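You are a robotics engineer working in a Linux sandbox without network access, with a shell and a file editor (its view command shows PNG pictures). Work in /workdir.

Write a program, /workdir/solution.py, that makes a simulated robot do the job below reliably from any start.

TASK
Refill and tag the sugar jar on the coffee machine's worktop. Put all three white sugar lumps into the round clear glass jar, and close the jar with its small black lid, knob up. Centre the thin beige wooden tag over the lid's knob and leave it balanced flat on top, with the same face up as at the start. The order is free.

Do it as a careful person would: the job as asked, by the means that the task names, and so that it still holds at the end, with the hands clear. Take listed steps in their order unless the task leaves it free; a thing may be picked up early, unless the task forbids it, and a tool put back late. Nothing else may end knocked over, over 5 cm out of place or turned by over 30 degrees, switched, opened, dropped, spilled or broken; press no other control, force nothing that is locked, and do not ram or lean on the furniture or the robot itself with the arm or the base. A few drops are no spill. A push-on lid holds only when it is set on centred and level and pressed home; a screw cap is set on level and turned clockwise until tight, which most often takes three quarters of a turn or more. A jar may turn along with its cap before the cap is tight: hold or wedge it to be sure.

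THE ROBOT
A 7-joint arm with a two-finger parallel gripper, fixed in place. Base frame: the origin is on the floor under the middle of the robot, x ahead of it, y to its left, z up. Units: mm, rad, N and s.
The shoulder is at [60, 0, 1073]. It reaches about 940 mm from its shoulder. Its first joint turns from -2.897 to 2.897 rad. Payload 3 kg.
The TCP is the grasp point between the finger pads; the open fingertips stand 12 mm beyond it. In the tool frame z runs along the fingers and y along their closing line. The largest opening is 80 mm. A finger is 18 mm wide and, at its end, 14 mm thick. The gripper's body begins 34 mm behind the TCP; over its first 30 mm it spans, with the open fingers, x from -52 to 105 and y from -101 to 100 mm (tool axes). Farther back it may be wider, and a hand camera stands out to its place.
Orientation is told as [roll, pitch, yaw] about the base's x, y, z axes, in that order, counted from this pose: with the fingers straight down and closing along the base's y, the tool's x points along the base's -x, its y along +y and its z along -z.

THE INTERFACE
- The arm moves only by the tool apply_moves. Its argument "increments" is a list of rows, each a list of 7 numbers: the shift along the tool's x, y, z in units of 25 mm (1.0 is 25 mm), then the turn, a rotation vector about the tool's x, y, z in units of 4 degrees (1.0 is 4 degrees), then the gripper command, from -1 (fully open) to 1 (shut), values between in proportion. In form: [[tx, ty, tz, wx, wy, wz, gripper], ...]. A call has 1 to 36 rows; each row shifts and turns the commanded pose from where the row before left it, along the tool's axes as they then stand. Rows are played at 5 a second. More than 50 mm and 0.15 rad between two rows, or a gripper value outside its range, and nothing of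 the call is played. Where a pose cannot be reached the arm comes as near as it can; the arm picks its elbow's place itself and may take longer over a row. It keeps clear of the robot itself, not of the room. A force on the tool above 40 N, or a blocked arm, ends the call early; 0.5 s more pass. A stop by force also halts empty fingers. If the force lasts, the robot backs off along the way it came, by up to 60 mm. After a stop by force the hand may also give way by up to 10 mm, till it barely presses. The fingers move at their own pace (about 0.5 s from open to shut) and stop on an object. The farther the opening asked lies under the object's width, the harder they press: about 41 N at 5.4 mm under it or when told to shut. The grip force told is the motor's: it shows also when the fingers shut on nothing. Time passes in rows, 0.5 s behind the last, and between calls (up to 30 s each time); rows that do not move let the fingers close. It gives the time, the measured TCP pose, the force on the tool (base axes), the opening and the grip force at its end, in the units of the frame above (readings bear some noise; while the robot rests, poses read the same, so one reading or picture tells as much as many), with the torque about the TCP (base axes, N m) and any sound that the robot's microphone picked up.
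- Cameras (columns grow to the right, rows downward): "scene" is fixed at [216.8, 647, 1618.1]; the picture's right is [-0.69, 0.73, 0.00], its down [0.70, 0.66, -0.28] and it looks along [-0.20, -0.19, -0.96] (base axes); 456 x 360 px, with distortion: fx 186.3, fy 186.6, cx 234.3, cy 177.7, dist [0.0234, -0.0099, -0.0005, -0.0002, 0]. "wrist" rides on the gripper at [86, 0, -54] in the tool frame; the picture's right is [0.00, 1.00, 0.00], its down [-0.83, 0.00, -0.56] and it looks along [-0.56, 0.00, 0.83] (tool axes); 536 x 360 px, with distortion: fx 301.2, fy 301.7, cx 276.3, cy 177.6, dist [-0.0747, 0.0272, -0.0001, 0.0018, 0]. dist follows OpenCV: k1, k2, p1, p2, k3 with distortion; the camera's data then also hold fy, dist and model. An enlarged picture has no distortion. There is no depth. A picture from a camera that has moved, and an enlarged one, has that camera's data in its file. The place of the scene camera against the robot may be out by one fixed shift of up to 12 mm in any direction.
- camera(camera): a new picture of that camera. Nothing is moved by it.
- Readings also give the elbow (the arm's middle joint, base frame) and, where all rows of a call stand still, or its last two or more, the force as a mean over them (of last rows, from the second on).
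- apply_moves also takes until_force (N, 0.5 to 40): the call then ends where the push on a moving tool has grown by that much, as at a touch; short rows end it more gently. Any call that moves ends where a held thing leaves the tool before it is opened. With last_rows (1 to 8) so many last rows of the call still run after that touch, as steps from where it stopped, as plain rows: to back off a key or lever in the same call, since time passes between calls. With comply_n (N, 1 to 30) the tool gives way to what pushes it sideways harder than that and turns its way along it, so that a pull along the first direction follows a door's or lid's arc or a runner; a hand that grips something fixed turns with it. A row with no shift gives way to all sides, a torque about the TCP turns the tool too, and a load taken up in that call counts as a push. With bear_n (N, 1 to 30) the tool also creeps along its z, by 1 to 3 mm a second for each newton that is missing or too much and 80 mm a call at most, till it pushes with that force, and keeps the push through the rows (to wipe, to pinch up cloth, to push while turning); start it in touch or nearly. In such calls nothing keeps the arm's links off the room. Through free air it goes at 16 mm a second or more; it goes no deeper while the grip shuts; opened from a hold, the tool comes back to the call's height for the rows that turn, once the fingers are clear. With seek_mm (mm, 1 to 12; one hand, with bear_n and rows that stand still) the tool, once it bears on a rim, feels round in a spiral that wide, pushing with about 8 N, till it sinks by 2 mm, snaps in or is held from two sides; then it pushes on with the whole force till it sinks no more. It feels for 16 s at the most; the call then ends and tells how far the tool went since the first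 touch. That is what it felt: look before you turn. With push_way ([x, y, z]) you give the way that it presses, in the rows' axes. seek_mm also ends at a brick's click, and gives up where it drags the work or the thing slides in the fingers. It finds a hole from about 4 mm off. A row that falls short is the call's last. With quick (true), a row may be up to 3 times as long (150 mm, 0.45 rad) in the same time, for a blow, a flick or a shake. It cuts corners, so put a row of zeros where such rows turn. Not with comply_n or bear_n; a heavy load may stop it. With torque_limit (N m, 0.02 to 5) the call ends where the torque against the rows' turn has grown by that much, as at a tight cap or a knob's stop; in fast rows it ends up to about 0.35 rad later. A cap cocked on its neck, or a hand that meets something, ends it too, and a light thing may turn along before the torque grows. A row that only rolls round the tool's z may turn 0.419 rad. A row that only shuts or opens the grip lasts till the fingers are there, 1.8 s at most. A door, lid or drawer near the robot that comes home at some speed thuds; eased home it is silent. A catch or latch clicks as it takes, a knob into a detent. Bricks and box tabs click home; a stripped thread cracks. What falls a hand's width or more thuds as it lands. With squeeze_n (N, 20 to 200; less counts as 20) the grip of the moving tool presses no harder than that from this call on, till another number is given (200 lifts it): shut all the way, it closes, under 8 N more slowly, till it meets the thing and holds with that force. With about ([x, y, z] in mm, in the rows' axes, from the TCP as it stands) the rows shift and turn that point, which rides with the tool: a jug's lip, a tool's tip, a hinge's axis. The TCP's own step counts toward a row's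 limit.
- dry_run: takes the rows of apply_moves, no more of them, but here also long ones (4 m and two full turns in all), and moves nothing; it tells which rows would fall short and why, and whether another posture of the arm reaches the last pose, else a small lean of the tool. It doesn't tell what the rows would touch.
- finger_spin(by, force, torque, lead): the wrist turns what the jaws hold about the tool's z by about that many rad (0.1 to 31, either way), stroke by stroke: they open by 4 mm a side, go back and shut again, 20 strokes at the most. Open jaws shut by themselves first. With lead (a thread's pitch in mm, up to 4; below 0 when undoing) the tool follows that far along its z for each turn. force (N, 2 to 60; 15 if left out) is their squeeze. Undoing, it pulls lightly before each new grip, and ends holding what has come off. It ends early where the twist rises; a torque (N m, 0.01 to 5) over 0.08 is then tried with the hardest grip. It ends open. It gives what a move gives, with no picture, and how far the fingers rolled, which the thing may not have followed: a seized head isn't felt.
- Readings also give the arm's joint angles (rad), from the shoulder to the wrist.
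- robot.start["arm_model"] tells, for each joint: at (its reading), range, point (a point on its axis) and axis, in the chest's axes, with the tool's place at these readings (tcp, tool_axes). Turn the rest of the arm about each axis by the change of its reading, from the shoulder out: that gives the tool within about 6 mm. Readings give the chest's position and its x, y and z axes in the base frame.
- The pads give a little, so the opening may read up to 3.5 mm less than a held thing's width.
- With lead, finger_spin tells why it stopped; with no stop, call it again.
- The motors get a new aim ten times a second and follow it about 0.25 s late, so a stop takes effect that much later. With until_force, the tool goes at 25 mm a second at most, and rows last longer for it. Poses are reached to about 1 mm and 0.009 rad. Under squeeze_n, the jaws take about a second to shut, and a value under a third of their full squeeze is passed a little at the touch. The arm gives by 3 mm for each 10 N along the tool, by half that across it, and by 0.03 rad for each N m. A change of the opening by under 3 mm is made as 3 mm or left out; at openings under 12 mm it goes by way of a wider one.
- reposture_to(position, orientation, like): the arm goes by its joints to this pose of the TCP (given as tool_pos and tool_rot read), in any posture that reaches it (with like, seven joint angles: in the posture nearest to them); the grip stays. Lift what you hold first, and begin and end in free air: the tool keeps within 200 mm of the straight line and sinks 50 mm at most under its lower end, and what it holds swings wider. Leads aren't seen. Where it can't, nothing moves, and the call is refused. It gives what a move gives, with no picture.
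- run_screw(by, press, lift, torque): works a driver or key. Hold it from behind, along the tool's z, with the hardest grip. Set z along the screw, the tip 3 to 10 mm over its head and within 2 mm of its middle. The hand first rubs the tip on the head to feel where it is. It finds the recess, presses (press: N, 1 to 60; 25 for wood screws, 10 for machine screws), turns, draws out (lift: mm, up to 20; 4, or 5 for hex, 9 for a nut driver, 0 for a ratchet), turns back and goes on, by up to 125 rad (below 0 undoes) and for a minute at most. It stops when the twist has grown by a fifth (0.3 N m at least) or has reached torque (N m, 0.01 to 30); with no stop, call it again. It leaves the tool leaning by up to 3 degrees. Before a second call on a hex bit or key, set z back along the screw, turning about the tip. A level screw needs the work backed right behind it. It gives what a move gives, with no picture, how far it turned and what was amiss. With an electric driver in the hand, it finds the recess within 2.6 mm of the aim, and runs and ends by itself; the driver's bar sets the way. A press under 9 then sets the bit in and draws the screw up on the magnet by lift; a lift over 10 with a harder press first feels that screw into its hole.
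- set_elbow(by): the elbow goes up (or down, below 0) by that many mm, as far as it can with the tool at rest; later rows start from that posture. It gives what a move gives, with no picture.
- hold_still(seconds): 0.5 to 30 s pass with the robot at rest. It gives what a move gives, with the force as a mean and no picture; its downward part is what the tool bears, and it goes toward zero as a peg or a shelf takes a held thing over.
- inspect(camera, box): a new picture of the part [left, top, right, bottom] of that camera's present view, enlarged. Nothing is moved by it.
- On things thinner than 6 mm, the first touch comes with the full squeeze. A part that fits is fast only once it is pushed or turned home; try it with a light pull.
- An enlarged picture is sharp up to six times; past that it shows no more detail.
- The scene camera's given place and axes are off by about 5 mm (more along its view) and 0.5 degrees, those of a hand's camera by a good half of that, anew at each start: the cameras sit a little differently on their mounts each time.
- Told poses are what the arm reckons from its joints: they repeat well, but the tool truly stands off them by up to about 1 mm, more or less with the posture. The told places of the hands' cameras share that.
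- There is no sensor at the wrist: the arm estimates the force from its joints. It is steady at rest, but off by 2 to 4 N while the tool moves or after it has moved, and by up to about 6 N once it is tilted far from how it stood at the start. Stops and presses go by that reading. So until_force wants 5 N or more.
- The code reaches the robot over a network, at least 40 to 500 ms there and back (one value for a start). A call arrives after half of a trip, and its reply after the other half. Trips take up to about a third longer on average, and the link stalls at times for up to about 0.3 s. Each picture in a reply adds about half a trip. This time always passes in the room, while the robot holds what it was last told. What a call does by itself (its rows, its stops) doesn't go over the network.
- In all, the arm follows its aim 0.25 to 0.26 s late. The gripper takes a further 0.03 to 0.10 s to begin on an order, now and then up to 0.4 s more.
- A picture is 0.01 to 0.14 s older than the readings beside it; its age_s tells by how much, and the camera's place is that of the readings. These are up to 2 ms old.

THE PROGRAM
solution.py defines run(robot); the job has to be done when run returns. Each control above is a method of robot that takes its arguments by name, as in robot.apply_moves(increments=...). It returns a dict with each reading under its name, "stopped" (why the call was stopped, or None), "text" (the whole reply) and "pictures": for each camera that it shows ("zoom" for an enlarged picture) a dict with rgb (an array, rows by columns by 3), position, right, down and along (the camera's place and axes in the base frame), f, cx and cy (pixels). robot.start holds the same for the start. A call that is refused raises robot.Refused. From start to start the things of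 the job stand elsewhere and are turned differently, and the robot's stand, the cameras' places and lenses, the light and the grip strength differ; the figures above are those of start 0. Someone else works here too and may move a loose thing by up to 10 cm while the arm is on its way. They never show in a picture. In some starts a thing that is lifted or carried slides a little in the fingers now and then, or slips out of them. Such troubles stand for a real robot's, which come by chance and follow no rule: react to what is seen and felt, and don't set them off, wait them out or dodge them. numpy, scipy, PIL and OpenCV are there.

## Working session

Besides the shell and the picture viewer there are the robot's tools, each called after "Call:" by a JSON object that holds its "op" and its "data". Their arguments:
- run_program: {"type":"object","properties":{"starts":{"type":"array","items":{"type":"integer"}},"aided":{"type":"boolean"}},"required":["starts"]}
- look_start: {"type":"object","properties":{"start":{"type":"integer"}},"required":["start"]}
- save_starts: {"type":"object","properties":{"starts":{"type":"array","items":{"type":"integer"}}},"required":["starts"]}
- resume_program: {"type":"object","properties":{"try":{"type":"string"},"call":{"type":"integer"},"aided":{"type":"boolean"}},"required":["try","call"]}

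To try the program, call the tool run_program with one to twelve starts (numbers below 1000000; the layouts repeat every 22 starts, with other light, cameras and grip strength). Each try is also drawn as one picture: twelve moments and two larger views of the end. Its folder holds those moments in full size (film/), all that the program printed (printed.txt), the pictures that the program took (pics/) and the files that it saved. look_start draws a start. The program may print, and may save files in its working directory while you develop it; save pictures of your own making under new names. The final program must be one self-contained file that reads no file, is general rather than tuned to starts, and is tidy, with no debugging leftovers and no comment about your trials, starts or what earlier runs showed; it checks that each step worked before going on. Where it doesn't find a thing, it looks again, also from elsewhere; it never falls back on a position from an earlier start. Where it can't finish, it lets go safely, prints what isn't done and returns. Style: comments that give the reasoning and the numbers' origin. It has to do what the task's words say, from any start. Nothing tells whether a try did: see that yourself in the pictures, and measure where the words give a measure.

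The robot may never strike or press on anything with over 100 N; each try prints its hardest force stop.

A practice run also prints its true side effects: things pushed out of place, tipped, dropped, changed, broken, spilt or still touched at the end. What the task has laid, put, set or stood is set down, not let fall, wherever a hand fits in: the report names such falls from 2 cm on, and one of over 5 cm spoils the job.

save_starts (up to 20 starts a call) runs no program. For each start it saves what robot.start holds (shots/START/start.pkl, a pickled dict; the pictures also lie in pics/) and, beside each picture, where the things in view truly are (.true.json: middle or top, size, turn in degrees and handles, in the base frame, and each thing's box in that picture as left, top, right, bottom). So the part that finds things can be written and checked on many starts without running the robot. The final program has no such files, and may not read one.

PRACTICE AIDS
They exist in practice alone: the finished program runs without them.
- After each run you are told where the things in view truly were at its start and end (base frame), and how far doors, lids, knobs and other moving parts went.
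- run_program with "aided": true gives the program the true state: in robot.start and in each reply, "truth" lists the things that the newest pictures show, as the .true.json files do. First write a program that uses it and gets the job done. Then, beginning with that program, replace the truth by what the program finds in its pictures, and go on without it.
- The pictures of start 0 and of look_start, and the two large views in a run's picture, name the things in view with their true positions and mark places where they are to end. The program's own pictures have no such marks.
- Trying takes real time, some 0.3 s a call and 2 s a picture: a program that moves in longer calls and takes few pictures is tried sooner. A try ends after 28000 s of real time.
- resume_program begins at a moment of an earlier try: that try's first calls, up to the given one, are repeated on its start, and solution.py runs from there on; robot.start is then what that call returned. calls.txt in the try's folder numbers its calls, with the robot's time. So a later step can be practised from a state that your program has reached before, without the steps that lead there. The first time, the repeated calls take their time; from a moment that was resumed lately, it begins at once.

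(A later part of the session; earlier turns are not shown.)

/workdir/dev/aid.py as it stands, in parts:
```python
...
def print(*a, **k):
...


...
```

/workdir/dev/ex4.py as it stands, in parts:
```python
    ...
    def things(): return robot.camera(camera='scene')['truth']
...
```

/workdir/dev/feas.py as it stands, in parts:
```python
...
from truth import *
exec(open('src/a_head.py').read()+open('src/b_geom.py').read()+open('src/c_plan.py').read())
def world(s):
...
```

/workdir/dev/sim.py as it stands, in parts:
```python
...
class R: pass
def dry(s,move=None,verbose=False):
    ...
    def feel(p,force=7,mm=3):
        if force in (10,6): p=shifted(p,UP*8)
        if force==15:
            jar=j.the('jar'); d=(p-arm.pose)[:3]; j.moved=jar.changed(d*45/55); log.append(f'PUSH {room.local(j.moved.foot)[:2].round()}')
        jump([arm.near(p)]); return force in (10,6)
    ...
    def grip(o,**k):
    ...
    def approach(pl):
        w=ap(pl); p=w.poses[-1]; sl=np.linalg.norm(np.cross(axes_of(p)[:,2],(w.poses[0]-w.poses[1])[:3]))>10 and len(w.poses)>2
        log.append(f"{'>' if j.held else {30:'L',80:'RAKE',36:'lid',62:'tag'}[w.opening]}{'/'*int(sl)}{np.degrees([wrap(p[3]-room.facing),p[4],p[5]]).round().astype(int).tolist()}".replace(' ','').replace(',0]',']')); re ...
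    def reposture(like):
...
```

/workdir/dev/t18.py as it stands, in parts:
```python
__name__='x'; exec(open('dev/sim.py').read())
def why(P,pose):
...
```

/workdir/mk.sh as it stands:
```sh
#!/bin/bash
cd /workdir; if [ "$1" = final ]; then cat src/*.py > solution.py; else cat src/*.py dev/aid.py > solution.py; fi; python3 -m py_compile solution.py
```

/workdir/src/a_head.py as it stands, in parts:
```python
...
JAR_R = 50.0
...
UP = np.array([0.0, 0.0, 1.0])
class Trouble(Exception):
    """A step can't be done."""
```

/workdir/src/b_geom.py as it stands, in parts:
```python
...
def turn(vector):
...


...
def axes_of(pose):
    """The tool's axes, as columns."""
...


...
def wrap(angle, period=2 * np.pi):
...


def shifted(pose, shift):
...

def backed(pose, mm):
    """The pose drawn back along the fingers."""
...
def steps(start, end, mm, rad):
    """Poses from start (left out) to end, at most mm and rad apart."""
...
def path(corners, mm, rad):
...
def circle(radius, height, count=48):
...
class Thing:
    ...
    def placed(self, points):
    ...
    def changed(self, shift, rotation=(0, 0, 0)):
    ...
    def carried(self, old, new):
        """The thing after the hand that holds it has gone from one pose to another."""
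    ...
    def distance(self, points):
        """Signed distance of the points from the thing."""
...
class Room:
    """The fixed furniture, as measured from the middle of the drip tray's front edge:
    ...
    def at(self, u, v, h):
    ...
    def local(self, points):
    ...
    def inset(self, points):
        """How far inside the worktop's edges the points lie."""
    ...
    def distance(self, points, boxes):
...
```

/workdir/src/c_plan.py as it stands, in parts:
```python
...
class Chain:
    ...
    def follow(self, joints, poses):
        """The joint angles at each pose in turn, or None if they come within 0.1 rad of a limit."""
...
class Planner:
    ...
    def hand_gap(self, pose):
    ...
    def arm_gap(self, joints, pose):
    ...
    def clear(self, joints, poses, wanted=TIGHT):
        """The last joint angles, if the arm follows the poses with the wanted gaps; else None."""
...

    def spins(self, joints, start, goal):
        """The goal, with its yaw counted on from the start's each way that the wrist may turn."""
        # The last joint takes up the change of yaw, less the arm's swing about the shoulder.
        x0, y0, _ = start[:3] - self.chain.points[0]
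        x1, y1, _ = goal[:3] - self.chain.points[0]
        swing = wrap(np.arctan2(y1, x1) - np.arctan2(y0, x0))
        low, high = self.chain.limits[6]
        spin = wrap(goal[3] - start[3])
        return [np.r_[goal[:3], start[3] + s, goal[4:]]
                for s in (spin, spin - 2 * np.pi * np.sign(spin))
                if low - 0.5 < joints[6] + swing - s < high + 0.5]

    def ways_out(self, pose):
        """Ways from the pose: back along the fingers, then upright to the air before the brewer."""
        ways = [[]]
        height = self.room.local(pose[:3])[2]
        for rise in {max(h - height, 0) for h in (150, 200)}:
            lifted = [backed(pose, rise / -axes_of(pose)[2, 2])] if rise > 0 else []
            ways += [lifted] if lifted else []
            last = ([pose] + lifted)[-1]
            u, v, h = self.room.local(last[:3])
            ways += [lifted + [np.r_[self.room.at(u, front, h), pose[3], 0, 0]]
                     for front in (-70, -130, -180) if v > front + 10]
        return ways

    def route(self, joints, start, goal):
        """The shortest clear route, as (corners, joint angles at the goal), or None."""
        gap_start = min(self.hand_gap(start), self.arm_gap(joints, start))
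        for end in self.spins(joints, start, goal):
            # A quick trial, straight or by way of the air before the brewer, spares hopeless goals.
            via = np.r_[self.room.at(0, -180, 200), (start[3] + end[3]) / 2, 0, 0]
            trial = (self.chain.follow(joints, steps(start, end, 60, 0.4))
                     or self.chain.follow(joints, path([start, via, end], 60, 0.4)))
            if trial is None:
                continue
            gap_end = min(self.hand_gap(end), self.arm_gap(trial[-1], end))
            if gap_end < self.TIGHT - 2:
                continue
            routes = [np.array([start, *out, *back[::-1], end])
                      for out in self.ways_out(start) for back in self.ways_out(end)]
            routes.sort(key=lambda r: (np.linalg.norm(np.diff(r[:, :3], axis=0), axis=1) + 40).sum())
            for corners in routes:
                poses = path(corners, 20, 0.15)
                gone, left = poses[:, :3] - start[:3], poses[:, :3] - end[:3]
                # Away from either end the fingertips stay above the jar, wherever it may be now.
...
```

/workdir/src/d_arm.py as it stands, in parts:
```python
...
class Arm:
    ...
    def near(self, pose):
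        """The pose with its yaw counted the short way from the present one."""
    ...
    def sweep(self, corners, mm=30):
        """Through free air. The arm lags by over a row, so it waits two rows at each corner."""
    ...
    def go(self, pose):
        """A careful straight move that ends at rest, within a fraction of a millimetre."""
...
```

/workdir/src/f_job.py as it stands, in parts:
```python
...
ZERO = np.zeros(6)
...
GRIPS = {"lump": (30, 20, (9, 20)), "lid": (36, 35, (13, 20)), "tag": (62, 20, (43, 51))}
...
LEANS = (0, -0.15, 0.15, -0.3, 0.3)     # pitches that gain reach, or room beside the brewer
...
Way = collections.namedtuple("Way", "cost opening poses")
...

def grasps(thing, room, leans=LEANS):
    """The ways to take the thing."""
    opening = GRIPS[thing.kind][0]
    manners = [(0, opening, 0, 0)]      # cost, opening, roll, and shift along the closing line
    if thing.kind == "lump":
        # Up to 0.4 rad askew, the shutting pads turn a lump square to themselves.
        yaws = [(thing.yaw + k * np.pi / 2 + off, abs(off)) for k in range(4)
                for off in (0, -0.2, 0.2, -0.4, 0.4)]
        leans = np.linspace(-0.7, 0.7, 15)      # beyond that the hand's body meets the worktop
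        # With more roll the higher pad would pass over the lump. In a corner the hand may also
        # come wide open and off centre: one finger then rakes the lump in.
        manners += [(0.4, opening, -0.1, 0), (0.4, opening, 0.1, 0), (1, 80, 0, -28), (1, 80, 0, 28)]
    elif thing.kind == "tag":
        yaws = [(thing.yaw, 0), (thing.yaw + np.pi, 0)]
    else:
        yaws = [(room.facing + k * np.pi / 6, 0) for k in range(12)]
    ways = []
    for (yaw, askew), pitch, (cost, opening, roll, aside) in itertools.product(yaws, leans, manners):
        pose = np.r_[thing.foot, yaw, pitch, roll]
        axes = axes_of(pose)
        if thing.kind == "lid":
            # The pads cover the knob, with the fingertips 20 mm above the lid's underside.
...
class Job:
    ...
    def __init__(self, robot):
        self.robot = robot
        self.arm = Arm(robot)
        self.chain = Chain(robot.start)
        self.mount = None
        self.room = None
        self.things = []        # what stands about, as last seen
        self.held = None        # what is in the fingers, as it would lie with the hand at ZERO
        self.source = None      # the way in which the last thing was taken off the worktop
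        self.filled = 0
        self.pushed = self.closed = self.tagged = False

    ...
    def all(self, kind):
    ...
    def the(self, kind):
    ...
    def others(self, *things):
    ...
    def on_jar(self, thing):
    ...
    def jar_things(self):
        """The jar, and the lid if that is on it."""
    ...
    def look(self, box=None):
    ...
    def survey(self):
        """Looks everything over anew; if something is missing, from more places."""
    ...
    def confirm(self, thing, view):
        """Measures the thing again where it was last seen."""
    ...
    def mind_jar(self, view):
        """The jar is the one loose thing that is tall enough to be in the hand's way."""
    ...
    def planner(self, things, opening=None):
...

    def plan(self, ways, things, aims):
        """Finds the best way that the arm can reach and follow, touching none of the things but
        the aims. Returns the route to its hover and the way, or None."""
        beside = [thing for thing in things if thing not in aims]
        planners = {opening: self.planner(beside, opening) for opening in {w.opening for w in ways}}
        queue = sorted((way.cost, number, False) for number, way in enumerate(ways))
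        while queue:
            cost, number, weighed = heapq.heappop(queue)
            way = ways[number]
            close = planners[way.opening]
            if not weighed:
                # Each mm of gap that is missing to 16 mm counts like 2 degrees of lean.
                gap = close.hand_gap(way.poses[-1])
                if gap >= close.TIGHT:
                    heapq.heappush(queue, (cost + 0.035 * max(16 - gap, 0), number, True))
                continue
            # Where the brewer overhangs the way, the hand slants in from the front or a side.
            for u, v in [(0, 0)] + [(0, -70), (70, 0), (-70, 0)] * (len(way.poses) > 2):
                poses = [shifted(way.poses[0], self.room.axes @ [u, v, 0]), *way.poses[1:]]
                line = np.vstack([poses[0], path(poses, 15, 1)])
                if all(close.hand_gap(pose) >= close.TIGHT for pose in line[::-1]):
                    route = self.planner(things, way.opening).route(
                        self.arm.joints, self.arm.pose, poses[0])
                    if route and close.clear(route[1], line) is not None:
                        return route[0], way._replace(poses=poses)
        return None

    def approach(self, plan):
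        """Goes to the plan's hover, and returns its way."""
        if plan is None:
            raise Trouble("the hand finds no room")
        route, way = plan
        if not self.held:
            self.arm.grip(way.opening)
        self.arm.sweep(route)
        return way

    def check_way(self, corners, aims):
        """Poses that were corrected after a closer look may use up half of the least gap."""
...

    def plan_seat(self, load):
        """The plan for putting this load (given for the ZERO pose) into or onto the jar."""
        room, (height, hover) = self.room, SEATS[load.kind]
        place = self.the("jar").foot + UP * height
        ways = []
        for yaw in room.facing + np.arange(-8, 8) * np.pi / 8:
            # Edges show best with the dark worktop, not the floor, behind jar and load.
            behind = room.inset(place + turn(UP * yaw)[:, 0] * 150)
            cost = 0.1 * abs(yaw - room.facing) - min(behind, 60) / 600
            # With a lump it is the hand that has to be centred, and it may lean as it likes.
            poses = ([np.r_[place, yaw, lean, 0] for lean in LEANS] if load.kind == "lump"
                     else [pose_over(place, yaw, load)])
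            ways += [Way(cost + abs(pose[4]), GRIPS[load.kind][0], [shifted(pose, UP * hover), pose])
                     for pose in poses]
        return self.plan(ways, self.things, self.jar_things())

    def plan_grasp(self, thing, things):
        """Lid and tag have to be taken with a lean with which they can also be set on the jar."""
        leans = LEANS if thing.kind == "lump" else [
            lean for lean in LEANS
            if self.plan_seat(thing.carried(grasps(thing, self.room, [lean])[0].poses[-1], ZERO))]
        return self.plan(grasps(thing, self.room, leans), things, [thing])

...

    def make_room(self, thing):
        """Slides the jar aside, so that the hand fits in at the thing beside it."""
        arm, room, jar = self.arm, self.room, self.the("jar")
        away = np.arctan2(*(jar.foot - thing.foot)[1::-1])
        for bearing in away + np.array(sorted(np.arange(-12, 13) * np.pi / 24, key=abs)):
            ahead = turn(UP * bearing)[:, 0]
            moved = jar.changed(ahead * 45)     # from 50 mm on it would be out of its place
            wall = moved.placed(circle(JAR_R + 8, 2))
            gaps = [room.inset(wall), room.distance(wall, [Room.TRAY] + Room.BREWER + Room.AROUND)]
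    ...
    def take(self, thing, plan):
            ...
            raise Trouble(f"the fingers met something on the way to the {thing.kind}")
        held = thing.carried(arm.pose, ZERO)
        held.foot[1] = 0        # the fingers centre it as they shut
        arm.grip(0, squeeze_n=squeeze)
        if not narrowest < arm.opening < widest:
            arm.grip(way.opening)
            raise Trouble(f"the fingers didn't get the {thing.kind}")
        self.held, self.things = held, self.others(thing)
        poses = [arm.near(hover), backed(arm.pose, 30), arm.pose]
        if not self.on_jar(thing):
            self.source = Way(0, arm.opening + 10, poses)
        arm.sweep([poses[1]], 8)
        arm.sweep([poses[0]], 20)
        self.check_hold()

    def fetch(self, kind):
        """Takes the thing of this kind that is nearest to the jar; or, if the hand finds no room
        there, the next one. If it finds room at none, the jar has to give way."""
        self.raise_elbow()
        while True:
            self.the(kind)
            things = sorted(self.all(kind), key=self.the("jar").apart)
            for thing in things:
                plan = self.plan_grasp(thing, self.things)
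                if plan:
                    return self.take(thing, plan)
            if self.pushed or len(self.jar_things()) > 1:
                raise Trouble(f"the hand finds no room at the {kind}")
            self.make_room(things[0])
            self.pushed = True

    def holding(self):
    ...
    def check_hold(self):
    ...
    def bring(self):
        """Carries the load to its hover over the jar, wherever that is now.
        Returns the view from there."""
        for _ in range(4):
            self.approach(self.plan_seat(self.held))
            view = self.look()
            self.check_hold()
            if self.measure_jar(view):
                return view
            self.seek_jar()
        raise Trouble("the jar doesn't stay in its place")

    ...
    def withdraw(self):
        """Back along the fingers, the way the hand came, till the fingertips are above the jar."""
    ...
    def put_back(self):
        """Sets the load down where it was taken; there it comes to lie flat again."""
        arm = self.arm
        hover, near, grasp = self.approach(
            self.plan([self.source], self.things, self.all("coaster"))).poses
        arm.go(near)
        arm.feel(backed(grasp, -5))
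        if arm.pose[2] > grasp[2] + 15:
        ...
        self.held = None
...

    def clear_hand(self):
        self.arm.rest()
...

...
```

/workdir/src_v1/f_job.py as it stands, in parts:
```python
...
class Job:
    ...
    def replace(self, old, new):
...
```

```bash
cd /workdir && python3 - <<'E'
p='src/c_plan.py'; s=open(p).read()
a=s.index("    def spins"); b=s.index("    def ways_out")
s=s[:a]+'''    def arrivals(self, joints, start, goal):
        """The goal, with its yaw counted on from the start's each way that the wrist can turn,
        and about the joint angles with which the arm would get there."""
        # The last joint takes up the change of yaw, less the arm's swing about the shoulder.
        x0, y0, _ = start[:3] - self.chain.points[0]
        x1, y1, _ = goal[:3] - self.chain.points[0]
        swing = wrap(np.arctan2(y1, x1) - np.arctan2(y0, x0))
        low, high = self.chain.limits[6]
        short = wrap(goal[3] - start[3])
        for spin in (short, short - np.copysign(2 * np.pi, short)):
            if low - 0.5 < joints[6] + swing - spin < high + 0.5:
                end = np.r_[goal[:3], start[3] + spin, goal[4:]]
                via = np.r_[self.room.at(0, -180, 200), start[3] + spin / 2, 0, 0]
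                track = (self.chain.follow(joints, steps(start, end, 60, 0.4))
                         or self.chain.follow(joints, path([start, via, end], 60, 0.4)))
                if track:
                    yield end, track[-1]

'''+s[b:]
a=s.index("        for end in self.spins(joints, start, goal):"); b=s.index("            if gap_end < self.TIGHT - 2")
s=s[:a]+'''        for end, arrival in self.arrivals(joints, start, goal):
            gap_end = min(self.hand_gap(end), self.arm_gap(arrival, end))
'''+s[b:]
open(p,'w').write(s)

p='src/f_job.py'; s=open(p).read()
a=s.index("    def plan(self"); b=s.index("    def approach")
s=s[:a]+'''    def plan(self, ways, things, aims):
        """Finds the best way that the arm can reach and follow, touching none of the things but
        the aims. Returns the route to its hover and the way, or None."""
        joints, here = self.arm.joints, self.arm.pose
        beside = [thing for thing in things if thing not in aims]
        planners = {opening: self.planner(beside, opening) for opening in {w.opening for w in ways}}
        queue = sorted((way.cost, number, False) for number, way in enumerate(ways))
        while queue:
            cost, number, weighed = heapq.heappop(queue)
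            way = ways[number]
            close, last = planners[way.opening], way.poses[-1]
            if not weighed:
                # Each mm of gap that is missing to 16 mm counts like 2 degrees of lean.
                gap = close.hand_gap(last)
                if gap >= close.TIGHT:
                    heapq.heappush(queue, (cost + 0.035 * max(16 - gap, 0), number, True))
            elif any(close.arm_gap(arrival, last) > close.TIGHT - 1
                     for _, arrival in close.arrivals(joints, here, last)):
                for poses in entries(way.poses, self.room):
                    line = np.vstack([poses[0], path(poses, 15, 1)])
                    if all(close.hand_gap(pose) >= close.TIGHT for pose in line[::-1]):
                        route = self.planner(things, way.opening).route(joints, here, poses[0])
                        if route and close.clear(route[1], line) is not None:
                            return route[0], way._replace(poses=poses)
        return None

'''+s[b:]
s=s.replace('''def grasps(thing, room''','''def entries(poses, room):
    """A way's poses as they are; then, in case the brewer overhangs them, with the hand coming
    down before or beside the halt and sliding in from there."""
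    yield poses
    if len(poses) == 3:
        for u, v in ((0, -70), (70, 0), (-70, 0)):
            aside = room.axes @ [u, v, 0]
            yield [shifted(poses[0], aside), shifted(poses[1], aside), *poses[1:]]


def grasps(thing, room''')
a=s.index("    def make_room"); b=s.index("        if thing.kind == \"tag\":\n            # The tag is thinner")
s=s[:a]+'''    def plan_push(self, thing):
        """The shortest push of the jar after which the hand fits in at the thing."""
        room, jar = self.room, self.the("jar")
        away = np.arctan2(*(jar.foot - thing.foot)[1::-1])
        bearings = away + np.array(sorted(np.arange(-9, 10) * np.pi / 18, key=abs))
        for length, bearing in itertools.product((45, 70), bearings):
            ahead = turn(UP * bearing)[:, 0]
            moved = jar.changed(ahead * length)
            wall = moved.placed(circle(JAR_R + 8, 2))
            gaps = [room.inset(wall), room.distance(wall, [Room.TRAY] + Room.BREWER + Room.AROUND)]
            if np.min(gaps + [other.distance(wall) for other in self.others(jar)]) < 0:
                continue
            # Both fingertips push, which steers the jar, and 25 mm up, where it can't tip. The
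            # hand leans away to keep its body off the glass. It touches with the TCP 62 mm from
            # the jar's middle, and sets out 10 mm before that.
            ways = []
            for askew in (0, -0.2, 0.2):
                touch = jar.foot + turn(UP * (bearing + askew)) @ [-62, 0, 30]
                start = np.r_[touch - ahead * 10, bearing + askew + np.pi, 0.55, 0]
                ways.append(Way(abs(askew), 30, [backed(start, 120), start,
                                                 shifted(start, ahead * (length + 10))]))
            plan = self.plan(ways, self.things, [jar])
            if plan and self.plan_grasp(thing, self.others(jar) + [moved]):
                return plan, moved
        raise Trouble(f"the hand finds no room at the {thing.kind}")

    def make_room(self, thing):
        """Slides the jar aside, so that the hand fits in at the thing beside it."""
        plan, moved = self.plan_push(thing)
        *entry, end = self.approach(plan).poses
        self.look()
        for pose in entry[1:]:
            self.arm.go(pose)
        self.look()
        self.pushed = True
        self.things = self.others(self.the("jar")) + [moved]
        self.arm.feel(end, 15)
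        self.look()
        for pose in entry[::-1]:
            self.arm.go(pose)
        self.survey()

    def take(self, thing, plan):
        """Goes to the thing, measuring it twice on the way, and lifts it."""
        arm = self.arm
        _, squeeze, (narrowest, widest) = GRIPS[thing.kind]
        way = self.approach(plan)
        *entry, _, grasp = way.poses
        for corners in (entry[1:], []):
            view = self.look()
            if not self.on_jar(thing):
                self.mind_jar(view)
            old, thing = thing, self.confirm(thing, view)
            grasp = grasp + np.r_[thing.foot - old.foot, wrap(thing.yaw - old.yaw), 0, 0]
            self.check_way([*corners, backed(grasp, 30), grasp], [thing])
            for pose in [*corners, backed(grasp, 30)]:
                arm.go(pose)
'''+s[b:]
a=s.index("        poses = [arm.near(hover), backed(arm.pose, 30), arm.pose]"); b=s.index("    def fetch")
s=s[:a]+'''        entry = [*map(arm.near, entry), backed(arm.pose, 30)]
        if not self.on_jar(thing):
            self.source = Way(0, arm.opening + 10, [*entry, arm.pose])
        arm.sweep(entry[::-1], 15)
        self.check_hold()

'''+s[b:]
s=s.replace("            self.make_room(things[0])\n            self.pushed = True\n","            self.make_room(things[0])\n")
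a=s.index("        hover, near, grasp = self.approach(\n"); b=s.index("    def clear_hand")
s=s[:a]+'''        *entry, grasp = self.approach(self.plan([self.source], self.things, self.all("coaster"))).poses
        for pose in entry[1:]:
            arm.go(pose)
        arm.feel(backed(grasp, -5))
        if arm.pose[2] > grasp[2] + 15:
            raise Trouble(f"the {self.held.kind}'s place is no longer free")
        arm.grip(self.source.opening)
        self.held = None
        arm.sweep([arm.near(pose) for pose in entry[::-1]], 10)

'''+s[b:]
open(p,'w').write(s)
p='dev/sim.py'; s=open(p).read()
s=s.replace("jar=j.the('jar'); d=(p-arm.pose)[:3]; j.moved=jar.changed(d*45/55); log.append(f'PUSH {room.local(j.moved.foot)[:2].round()}')","log.append(f'PUSH {room.local(j.the(\"jar\").foot)[:2].round()}')")
s=s.replace("sl=np.linalg.norm(np.cross(axes_of(p)[:,2],(w.poses[0]-w.poses[1])[:3]))>10 and len(w.poses)>2","sl=len(w.poses)>3")
open(p,'w').write(s)
E
./mk.sh; python3 dev/sim.py 6 0 1 2 3 4 5 7 8  > /tmp/a.txt 2>&1 & python3 dev/sim.py 9 10 11 12 13 14 15 16 17 18 19 20 21 > /tmp/b.txt 2>&1; wait; cat /tmp/a.txt /tmp/b.txt
```

```text
6 5 L[-36,0] >[-68,0] L[5,0] >[-68,0] L/[-179,32] PUSH [-187.  169.] FAIL the hand finds no room at the lump 13s
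0 6 L[-17,0] >[0,0] L[20,-6] >[0,0] L[-3,0] >[0,0] lid[0,0] >[0,0] tag[30,0] >[0,0] end h 365 4s
1 6 L/[-122,-17] >[0,0] RE L[-60,0] >[0,0] L[15,0] >[0,0] lid[0,0] >[0,0] tag[41,0] >[0,0] end h 365 6s
2 6 RE L[-9,-6] >[0,0] L[45,0] >[0,0] L/[-110,29] >[0,0] lid[0,0] >[0,0] tag[-82,0] >[0,0] end h 365 3s
3 6 L[-1,0] >[0,0] L[-18,0] >[0,0] L[29,0] >[0,0] lid[0,0] >[0,0] tag[-45,0] >[0,0] end h 365 2s
4 5 L[-85,-6] >[0,0] L[-19,0] >[0,0] L[33,-11] >[0,0] lid[0,0] >[0,0] tag[-73,0] >[0,0] end h 365 3s
5 5 L/[153,11] >[0,0] L[-36,0] >[0,0] L[-37,0] >[0,0] lid[0,0] >[0,0] tag[89,0] >[0,0] end h 365 3s
7 5 L[62,-23] >[0,0] L/[-41,-6] >[0,0] L[41,-6] >[0,0] lid[0,0] >[0,0] tag[71,0] >[0,0] end h 365 2s
8 6 L[-46,0] >[-45,-9] L[-8,0] >[-45,-9] L/[-23,-23] >[-45,-9] lid[0,0] >[-68,0] tag[-15,0] >[-68,0] end h 365 7s
9 5 L[24,0] >[0,-9] L[-29,0] >[0,-9] L[48,-6] >[0,-9] lid[0,-9] >[0,-9] tag[58,-9] >[0,-9] end h 365 8s
10 5 L[106,11] >[0,0] L[-143,11] >[0,0] L[23,0] >[0,0] lid[0,0] >[0,0] tag[80,0] >[0,0] end h 365 3s
11 6 L[-12,-6] >[0,0] L/[89,23] >[0,0] L[-32,0] >[0,0] lid[0,0] >[0,0] tag[43,0] >[0,0] end h 365 2s
12 6 L[-76,-6] >[0,0] RE L[-58,-11] >[0,0] L[8,0] >[0,0] lid[0,0] >[0,0] FAIL the hand finds no room at the tag 3s
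13 6 L[-12,-11] >[0,0] L[4,0] >[0,0] L[77,-23] >[0,0] lid[0,0] >[0,0] tag[72,0] >[0,0] end h 365 4s
14 6 L[54,-23] >[0,0] L[38,0] >[0,0] L[6,0] >[0,0] lid[0,0] >[0,0] tag[-61,0] >[0,0] end h 365 2s
15 5 L[15,-23] >[-45,0] L/[-40,0] >[-45,0] L[-28,0] >[-45,0] lid[0,0] >[-45,0] tag[-4,0] >[-45,0] end h 365 3s
16 6 L[-41,0] >[0,0] L[-90,0] >[0,0] L[-33,0] >[0,0] lid[0,0] >[0,0] tag[-10,0] >[0,0] end h 365 3s
17 6 L[-69,0] >[0,0] L[-2,0] >[0,0] L[-16,0] >[0,0] lid[0,0] >[0,0] tag/[-9,0] >[0,0] end h 365 2s
18 6 L[81,0] >[0,0] L[74,0] >[0,0] L[-31,0] >[0,0] lid[0,0] >[0,0] tag/[87,0] >[0,0] end h 365 2s
19 6 L[12,0] >[0,0] L[-4,0] >[0,0] L[-1,0] >[0,0] lid[0,0] >[0,0] tag[-52,-9] >[0,-9] end h 365 3s
20 6 RE L[107,0] >[0,0] L[-44,0] >[0,0] L[3,0] >[0,0] lid[0,0] >[0,0] tag[-62,0] >[0,0] end h 365 2s
21 6 RE L[-34,0] >[-22,0] L[-115,40] >[-22,0] L[4,0] >[-22,0] lid[0,0] >[-22,0] tag/[-19,-9] >[-22,-9] end h 365 8s
```

```bash
cd /workdir && cat > dev/t20.py <<'E'
exec(open('dev/t18.py').read().split("if sys.argv[1]")[0])
def explain(j,thing,n=12):
    room=j.room; arm=j.arm; k=0
    print('at',room.local(arm.pose[:3]),arm.joints)
    for w in sorted(grasps(thing,room),key=lambda w:w.cost):
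        P=j.planner(j.others(thing),w.opening); last=w.poses[-1]; g=P.hand_gap(last)
        if g<6: continue
        A=[round(P.arm_gap(q,last)) for e,q in P.arrivals(arm.joints,arm.pose,last)]
        if thing.kind=='lump' and (not A or max(A)<3): continue
        s=f'{w.opening} {np.degrees([wrap(last[3]-room.facing),*last[4:]]).round()} hand {g:.0f} arm {A}'
        for poses in entries(w.poses,room):
            line=np.vstack([poses[0],path(poses,15,1)]); gl=min(P.hand_gap(p) for p in line); s+=f' | {gl:.0f}'
            if gl>=6:
                r=j.planner(j.things,w.opening).route(arm.joints,arm.pose,poses[0])
                if not r: s+=' noroute'; continue
                t=j.chain.follow(r[1],line); s+=' noik' if t is None else f' a{min(P.arm_gap(q,p) for q,p in zip(t,line)):.0f}'
        print(s); k+=1
        if k>n: break
if __name__=='x' and len(sys.argv)>1:
  for s in sys.argv[1:]:
    ok,j=dry(int(s)); t=(j.all('lump') or j.all('tag'))[0]; explain(j,t)
    if t.kind=='tag': print([(l,j.plan_seat(t.carried(grasps(t,j.room,[l])[0].poses[-1],ZERO)) is not None) for l in LEANS])
E
python3 dev/t20.py 12 6 | cut -c1-200
```

```text
12 6 L[-76,-6] >[0,0] RE L[-58,-11] >[0,0] L[8,0] >[0,0] lid[0,0] >[0,0] FAIL the hand finds no room at the tag 3s
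at [-208.81 -140.71  161.  ] [ 1.01  0.15  0.32  1.87 -0.05  1.13  0.56]
62 [-39.   0.   0.] hand 26 arm [29] | -17 | -1 | -1 | -40
62 [-39.  -9.   0.] hand 24 arm [24] | -23 | -1 | -1 | -36
62 [-39.   9.   0.] hand 26 arm [6] | -5 | 4 | 4 | -40
62 [-39. -17.   0.] hand 20 arm [28] | -16 | 2 | 2 | -16
62 [-39.  17.   0.] hand 26 arm [-10] | 2 | 15 a-13 | 15 a-13 | -40
62 [141. -17.   0.] hand 12 arm [-2] | 5 | 12 a-13 | 12 a-14 | -40
[(0, True), (-0.15, True), (0.15, True), (-0.3, True), (0.3, True)]
6 5 L[-36,0] >[-68,0] L[5,0] >[-68,0] L/[-179,32] PUSH [-187.  169.] FAIL the hand finds no room at the lump 13s
at [-170. -190.  300.] [ 0.04 -0.47  0.43  2.13  0.19  1.45  0.32]
80 [79. 17.  0.] hand 7 arm [9] | -24 | -7 | -40 | -22
80 [-101.  -17.    0.] hand 7 arm [10] | 7 noik | 7 noik | -39 | -22
80 [79. 23.  0.] hand 6 arm [24] | -12 | -8 | -40 | -24
```

```bash
cd /workdir && python3 - <<'E'
p='src/f_job.py'; s=open(p).read()
s=s.replace('''    down before or beside the halt and sliding in from there."""
    yield poses
    if len(poses) == 3:
        for u, v in ((0, -70), (70, 0), (-70, 0)):
            aside = room.axes @ [u, v, 0]
            yield [shifted(poses[0], aside), shifted(poses[1], aside), *poses[1:]]
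''','''    down before or beside the halt and sliding in from there, 10 mm lower."""
    yield poses
    if len(poses) == 3:
        hover, halt, last = poses
        for u, v in ((0, -70), (70, 0), (-70, 0)):
            aside, low = room.axes @ [u, v, 0], backed(halt, -10)
            yield [shifted(hover, aside), shifted(low, aside), low, last]
''')
s=s.replace('''    def plan_seat(self, load):''','''    def plan_seat(self, load, things):''')
s=s.replace('''        place = self.the("jar").foot + UP * height
        ways = []''','''        jar, = [thing for thing in things if thing.kind == "jar"]
        place = jar.foot + UP * height
        ways = []''')
s=s.replace("return self.plan(ways, self.things, self.jar_things())","return self.plan(ways, things, [jar, *filter(self.on_jar, things)])")
s=s.replace('''        leans = LEANS if thing.kind == "lump" else [
            lean for lean in LEANS
            if self.plan_seat(thing.carried(grasps(thing, self.room, [lean])[0].poses[-1], ZERO))]
''','''        def settable(lean):
            grasp = grasps(thing, self.room, [lean])[0].poses[-1]
            return self.plan_seat(thing.carried(grasp, ZERO), things)

        leans = LEANS if thing.kind == "lump" else list(filter(settable, LEANS))
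''')
s=s.replace("self.plan_seat(self.held)","self.plan_seat(self.held, self.things)")
s=s.replace('''        for _ in range(4):
            self.approach(self.plan_seat''','''        self.the("jar")
        for _ in range(4):
            self.approach(self.plan_seat''')
a=s.index("    def plan_push"); b=s.index("    def make_room")
s=s[:a]+'''    def plan_push(self, thing):
        """The shortest push of the jar after which the hand fits in at the thing, and can still
        do the rest of the job."""
        room, jar = self.room, self.the("jar")
        away = np.arctan2(*(jar.foot - thing.foot)[1::-1])
        bearings = away + np.array(sorted(np.arange(-6, 7) * np.pi / 12, key=abs))
        for length, bearing in itertools.product((45, 70, 90), bearings):
            ahead = turn(UP * bearing)[:, 0]
            moved = jar.changed(ahead * length)
            wall = moved.placed(circle(JAR_R + 8, 2))
            gaps = [room.inset(wall), room.distance(wall, [Room.TRAY] + Room.BREWER + Room.AROUND)]
            if np.min(gaps + [other.distance(wall) for other in self.others(jar)]) < 0:
                continue
            # The fingertips push 25 mm up, where the jar can't tip. 60 mm apart they cradle it,
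            # so that it follows even 0.5 rad askew. The hand leans away to keep its body off the
            # glass; it touches with the TCP 54 mm from the jar's middle.
            ways = []
            for askew in (0, -0.25, 0.25, -0.5, 0.5):
                touch = np.r_[jar.foot + turn(UP * (bearing + askew)) @ [-54, 0, 30],
                              bearing + askew + np.pi, 0.65, 0]
                start = shifted(touch, turn(UP * (bearing + askew)) @ [-12, 0, 0])
                ways.append(Way(abs(askew), 60, [backed(start, 130), start, touch,
                                                 shifted(touch, ahead * length)]))
            plan = self.plan(ways, self.things, [jar])
            if plan and all(self.plan_grasp(later, self.others(jar) + [moved])
                            for later in [thing, *self.all("tag")]):
                return plan, moved
        raise Trouble(f"the hand finds no room at the {thing.kind}")

'''+s[b:]
a=s.index("        *entry, end = self.approach(plan).poses"); b=s.index("    def take(")
s=s[:a]+'''        hover, start, touch, end = self.approach(plan).poses
        self.look()
        self.arm.go(start)
        self.look()
        self.pushes += 1
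        self.things = self.others(self.the("jar")) + [moved]
        for pose in (touch, end):
            self.arm.feel(pose, 15)
        self.look()
        self.arm.go(self.arm.pose + start - touch)
        self.withdraw()
        self.survey()

'''+s[b:]
s=s.replace("self.pushed or len","self.pushes > 1 or len").replace("self.pushed = self.closed","self.closed").replace("        self.filled = 0\n","        self.filled = self.pushes = 0\n")
s=s.replace('''        *entry, _, grasp = way.poses
        for corners''','''        *entry, halt, grasp = way.poses
        halt = halt - grasp
        for corners''')
s=s.replace('''            self.check_way([*corners, backed(grasp, 30), grasp], [thing])
            for pose in [*corners, backed(grasp, 30)]:''','''            self.check_way([*corners, grasp + halt, grasp], [thing])
            for pose in [*corners, grasp + halt]:''')
s=s.replace("entry = [*map(arm.near, entry), backed(arm.pose, 30)]","entry = [*map(arm.near, entry), arm.pose + halt]")
open(p,'w').write(s)
p='dev/sim.py'; s=open(p).read()
s=s.replace("62:'tag'}","62:'tag',60:'push'}").replace("sl=len(w.poses)>3","sl=len(w.poses)>3 and w.opening!=60")
open(p,'w').write(s)
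E
./mk.sh; python3 dev/sim.py 6 > /tmp/a.txt 2>&1 & python3 dev/sim.py 12 5 7 8 11 17 18 19 21 > /tmp/b.txt 2>&1; wait; cat /tmp/a.txt /tmp/b.txt
```

```text
6 5 L[-36,0] >[-68,0] L[5,0] >[-68,0] push[168,37] PUSH [-193.  167.] PUSH [-193.  167.] RAKE[-90,-17] >[0,0] FAIL the hand finds no room at the lid 250s
12 6 L[-76,-6] >[0,0] RE L[-58,-11] >[0,0] L[8,0] >[0,0] lid[0,0] >[0,0] tag/[-39,0] >[0,0] end h 365 3s
5 5 L/[153,11] >[0,0] L[-36,0] >[0,0] L[-37,0] >[0,0] lid[0,0] >[0,0] tag[89,0] >[0,0] end h 365 3s
7 5 L[62,-23] >[0,0] L/[-41,0] >[0,0] L[41,-6] >[0,0] lid[0,0] >[0,0] tag[71,0] >[0,0] end h 365 2s
8 6 L[-46,0] >[-45,-9] L[-8,0] >[-45,-9] L/[-23,-23] >[-45,-9] lid[0,0] >[-68,0] tag[-15,0] >[-68,0] end h 365 7s
11 6 L[-12,-6] >[0,0] L/[89,23] >[0,0] L[-32,0] >[0,0] lid[0,0] >[0,0] tag[43,0] >[0,0] end h 365 3s
17 6 L[-69,0] >[0,0] L[-2,0] >[0,0] L[-16,0] >[0,0] lid[0,0] >[0,0] tag/[-9,0] >[0,0] end h 365 2s
18 6 L[81,0] >[0,0] L[74,0] >[0,0] L[-31,0] >[0,0] lid[0,0] >[0,0] tag/[-93,0] >[0,0] end h 365 2s
19 6 L[12,0] >[0,0] L[-4,0] >[0,0] L[-1,0] >[0,0] lid[0,0] >[0,0] tag/[-52,0] >[0,0] end h 365 3s
21 6 RE L[-34,0] >[-22,0] L[-115,40] >[-22,0] L[4,0] >[-22,0] lid[0,0] >[-22,0] tag/[-19,0] >[-22,0] end h 365 7s
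```

```bash
cd /workdir && ls && wc -l src/*.py dev/*.py && cat mk.sh && cat src/a_head.py src/b_geom.py
```

```text
__pycache__
dev
mk.sh
pics
runs
shots
solution.py
src
src_v1
start0
tab.py
truth.py
    46 src/a_head.py
   186 src/b_geom.py
   178 src/c_plan.py
    84 src/d_arm.py
   426 src/e_see.py
   608 src/f_job.py
    92 dev/aid.py
    37 dev/base.py
    44 dev/cal1.py
    33 dev/cam.py
    27 dev/crop.py
    28 dev/ex1.py
    20 dev/ex2.py
    26 dev/ex3.py
    34 dev/ex4.py
    41 dev/feas.py
    11 dev/handview.py
    22 dev/kin.py
    29 dev/lib.py
    23 dev/links.py
     9 dev/room.py
    13 dev/room2.py
    13 dev/sheet.py
    39 dev/sim.py
     7 dev/t1.py
    39 dev/t10.py
     6 dev/t11.py
    15 dev/t12.py
    22 dev/t13.py
    17 dev/t14.py
    16 dev/t15.py
    18 dev/t16.py
    24 dev/t17.py
    21 dev/t18.py
    17 dev/t19.py
    10 dev/t2.py
    22 dev/t20.py
     6 dev/t3.py
     8 dev/t4.py
    20 dev/t5.py
    22 dev/t6.py
    14 dev/t7.py
    22 dev/t8.py
    12 dev/t9.py
  2407 total
#!/bin/bash
cd /workdir; if [ "$1" = final ]; then cat src/*.py > solution.py; else cat src/*.py dev/aid.py > solution.py; fi; python3 -m py_compile solution.py
"""Put three sugar lumps into the glass jar, close it, and balance the wooden tag on the knob.

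Everything is found with the hand camera. The brewer's drip grille tells where the brewer and the
furniture round it stand; the worktop's speckle calibrates the camera's mount and gives the
worktop's height. Every move is played through on a model of the whole arm before it is made, and
every thing is measured again just before it is taken or put down, since it may have been moved or
may have slid in the fingers.

Units are mm, rad and N. A pose is [x, y, z, yaw, pitch, roll] in the base frame: yaw turns the
downward tool about the vertical, then pitch and roll lean it about its own y and x.
"""
import collections
import copy
import heapq
import itertools

import cv2
import numpy as np

# The things' measured sizes.
LUMP = np.array([16.0, 16.0, 12.0])
TAG = np.array([85.0, 48.0, 4.0])
JAR_H = 95.0
JAR_R = 50.0
RIM_R = 33.5            # middle of the bright rim bead ...
RIM_H = 93.2            # ... and its height
LID_R = 36.4
LID_H = 36.0            # from the plug's underside to the knob's top
PLUG_H = 6.0            # the plug sinks into the jar's mouth by its whole height
DISC_H = (5.8, 9.6)     # the lower and upper edge of the lid's disc
KNOB_R = 9.0
COASTER_R = 55.0
COASTER_H = 8.0

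SEAT_H = JAR_H - PLUG_H     # where the lid stands on the jar ...
KNOB_H = SEAT_H + LID_H     # ... and the tag on the lid

TIP = 12.0              # the fingertips stand this far beyond the TCP
USUAL_TOP = 915.0       # standard kitchen height: only the first guess for the measurement
UP = np.array([0.0, 0.0, 1.0])


class Trouble(Exception):
    """A step can't be done."""


# ---------------------------------------------------------------------------------- geometry

def turn(vector):
    return cv2.Rodrigues(np.asarray(vector, float))[0]


def turn_vector(matrix):
    skew = np.array([matrix[2, 1] - matrix[1, 2], matrix[0, 2] - matrix[2, 0],
                     matrix[1, 0] - matrix[0, 1]]) / 2
    sine = np.linalg.norm(skew)
    return skew if sine < 1e-9 else skew / sine * np.arctan2(sine, (np.trace(matrix) - 1) / 2)


FINGERS_DOWN = np.diag([-1.0, 1.0, -1.0])


def axes_of(pose):
    """The tool's axes, as columns."""
    return turn(UP * pose[3]) @ FINGERS_DOWN @ turn([0, pose[4], 0]) @ turn([pose[5], 0, 0])


def pose_of(reading):
    roll, pitch, yaw = reading["tool_rot"]
    # FINGERS_DOWN flips x, so the roll changes its sign on the way into the tool's axes.
    return np.array([*reading["tool_pos"], yaw, pitch, -roll])


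def wrap(angle, period=2 * np.pi):
    return (angle + period / 2) % period - period / 2


def shifted(pose, shift):
    return pose + np.r_[shift, 0, 0, 0]


def backed(pose, mm):
    """The pose drawn back along the fingers."""
    return shifted(pose, -axes_of(pose)[:, 2] * mm)


def steps(start, end, mm, rad):
    """Poses from start (left out) to end, at most mm and rad apart."""
    change = end - start
    count = max(np.linalg.norm(change[:3]) / mm, np.abs(change[3:]).sum() / rad, 1)
    return np.linspace(start, end, int(np.ceil(count)) + 1)[1:]


def path(corners, mm, rad):
    return np.vstack([steps(a, b, mm, rad) for a, b in zip(corners, corners[1:])])


def circle(radius, height, count=48):
    angle = np.arange(count) * 2 * np.pi / count
    return np.column_stack([radius * np.cos(angle), radius * np.sin(angle), np.full(count, height)])


def box_distance(points, middle, half):
    """Signed distance to upright boxes whose sides follow the axes."""
    over = np.abs(points - middle) - half
    return np.linalg.norm(np.maximum(over, 0), axis=-1) + np.minimum(over.max(-1), 0)


def box_skin(x, y, z, spacing):
    """Points on the surface of the box with these ranges."""
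    lines = [np.linspace(a, b, int(np.ceil(abs(b - a) / spacing)) + 1) for a, b in (x, y, z)]
    grid = np.stack(np.meshgrid(*lines, indexing="ij"), -1)
    skin = np.ones(grid.shape[:3], bool)
    skin[1:-1, 1:-1, 1:-1] = False
    return grid[skin]


class Thing:
    """A loose thing: the middle of its underside, and its axes."""

    def __init__(self, kind, foot, axes=np.eye(3), size=None):
        self.kind = kind
        self.foot = np.array(foot, float)
        self.axes = axes
        self.size = {"lump": LUMP, "tag": TAG}.get(kind) if size is None else size
        self.score = 0.0    # the share of its outline that the pictures confirm

    @property
    def yaw(self):
        return np.arctan2(self.axes[1, 0], self.axes[0, 0])

    @property
    def tilt(self):
        return np.arccos(min(self.axes[2, 2], 1))

    def placed(self, points):
        return points @ self.axes.T + self.foot

    def changed(self, shift, rotation=(0, 0, 0)):
        return Thing(self.kind, self.foot + shift, turn(rotation) @ self.axes, self.size)

    def carried(self, old, new):
        """The thing after the hand that holds it has gone from one pose to another."""
        rotation = axes_of(new) @ axes_of(old).T
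        return Thing(self.kind, new[:3] + rotation @ (self.foot - old[:3]), rotation @ self.axes,
                     self.size)

    def apart(self, other):
        return np.linalg.norm((self.foot - other.foot)[:2])

    def corners(self):
        """The corners of its convex outline in its own axes; of the lid, those of the disc."""
        if self.kind == "lid":
            return np.vstack([circle(LID_R, h, 36) for h in DISC_H])
        if self.kind == "coaster":
            return np.vstack([circle(COASTER_R, h, 36) for h in (0, COASTER_H)])
        return np.array(list(itertools.product((-0.5, 0.5), (-0.5, 0.5), (0, 1)))) * self.size

    def distance(self, points):
        """Signed distance of the points from the thing."""
        local = (points - self.foot) @ self.axes
        if self.size is not None:
            return box_distance(local, UP * self.size[2] / 2, self.size / 2)
        radius, height = np.hypot(local[..., 0], local[..., 1]), local[..., 2]

        def drum(r, top):
            side, end = radius - r, np.abs(height - top / 2) - top / 2
            return (np.hypot(np.maximum(side, 0), np.maximum(end, 0))
                    + np.minimum(np.maximum(side, end), 0))

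        if self.kind == "coaster":
            return drum(COASTER_R, COASTER_H)
        if self.kind == "lid":
            return np.minimum(drum(LID_R, 15), drum(KNOB_R, LID_H))
        # The jar's shoulder slopes in by 30 degrees from 70 mm up.
        return np.maximum(drum(JAR_R, JAR_H), 0.866 * (radius - JAR_R) + 0.5 * (height - 72))


class Room:
    """The fixed furniture, as measured from the middle of the drip tray's front edge:
    u runs to the right, v toward the wall and h up from the worktop."""

    WORKTOP = ((-290, 345), (-190, 430))
    TRAY = ((-68, 68), (-2, 320), (0, 23))
    BREWER = [((-62, 62), (138, 320), (0, 257)),        # column and tank
              ((-67, 67), (6, 250), (175, 257)),        # head, with the brew button
              ((-14, 14), (38, 78), (150, 175)),        # spout
              ((66, 88), (84, 116), (188, 220)),        # cup size dial
              ((-50, 50), (-10, 150), (257, 292))]      # pod lid and its handle
    AROUND = [((-290, 360), (100, 430), (468, 1400)),   # wall cupboard
              ((-180, 240), (74, 100), (468, 1400)),    # its doors, which stand ajar
              ((-80, 140), (48, 74), (468, 1400)),
              ((-28, 102), (4, 48), (498, 542)),        # their knobs
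              ((195, 325), (235, 365), (0, 372)),       # water pitcher
              ((275, 320), (180, 240), (55, 245)),      # its handle
              ((345, 1100), (-270, 430), (-915, 14)),   # range
              ((345, 1100), (-80, 430), (640, 1400)),   # its hood
              ((-420, 1100), (400, 600), (-915, 1400))]  # wall and door frame

    def __init__(self, origin, yaw):
        self.origin = np.array(origin, float)
        self.yaw = yaw
        self.axes = turn(UP * yaw)

    @property
    def top(self):
        return self.origin[2]

    @property
    def facing(self):
        """The tool's yaw at which the hand camera looks toward the wall."""
        return self.yaw + np.pi / 2

    def at(self, u, v, h):
        return self.origin + self.axes @ [u, v, h]

    def local(self, points):
        return (points - self.origin) @ self.axes

    def inset(self, points):
        """How far inside the worktop's edges the points lie."""
        local = self.local(points)
        (left, right), (front, back) = self.WORKTOP
        u, v = local[..., 0], local[..., 1]
        return np.minimum(np.minimum(u - left, right - u), np.minimum(v - front, back - v))

    def distance(self, points, boxes):
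        boxes = np.array(boxes, float)
        return box_distance(self.local(points)[..., None, :], boxes.mean(2),
                            (boxes[..., 1] - boxes[..., 0]) / 2).min(-1)
```

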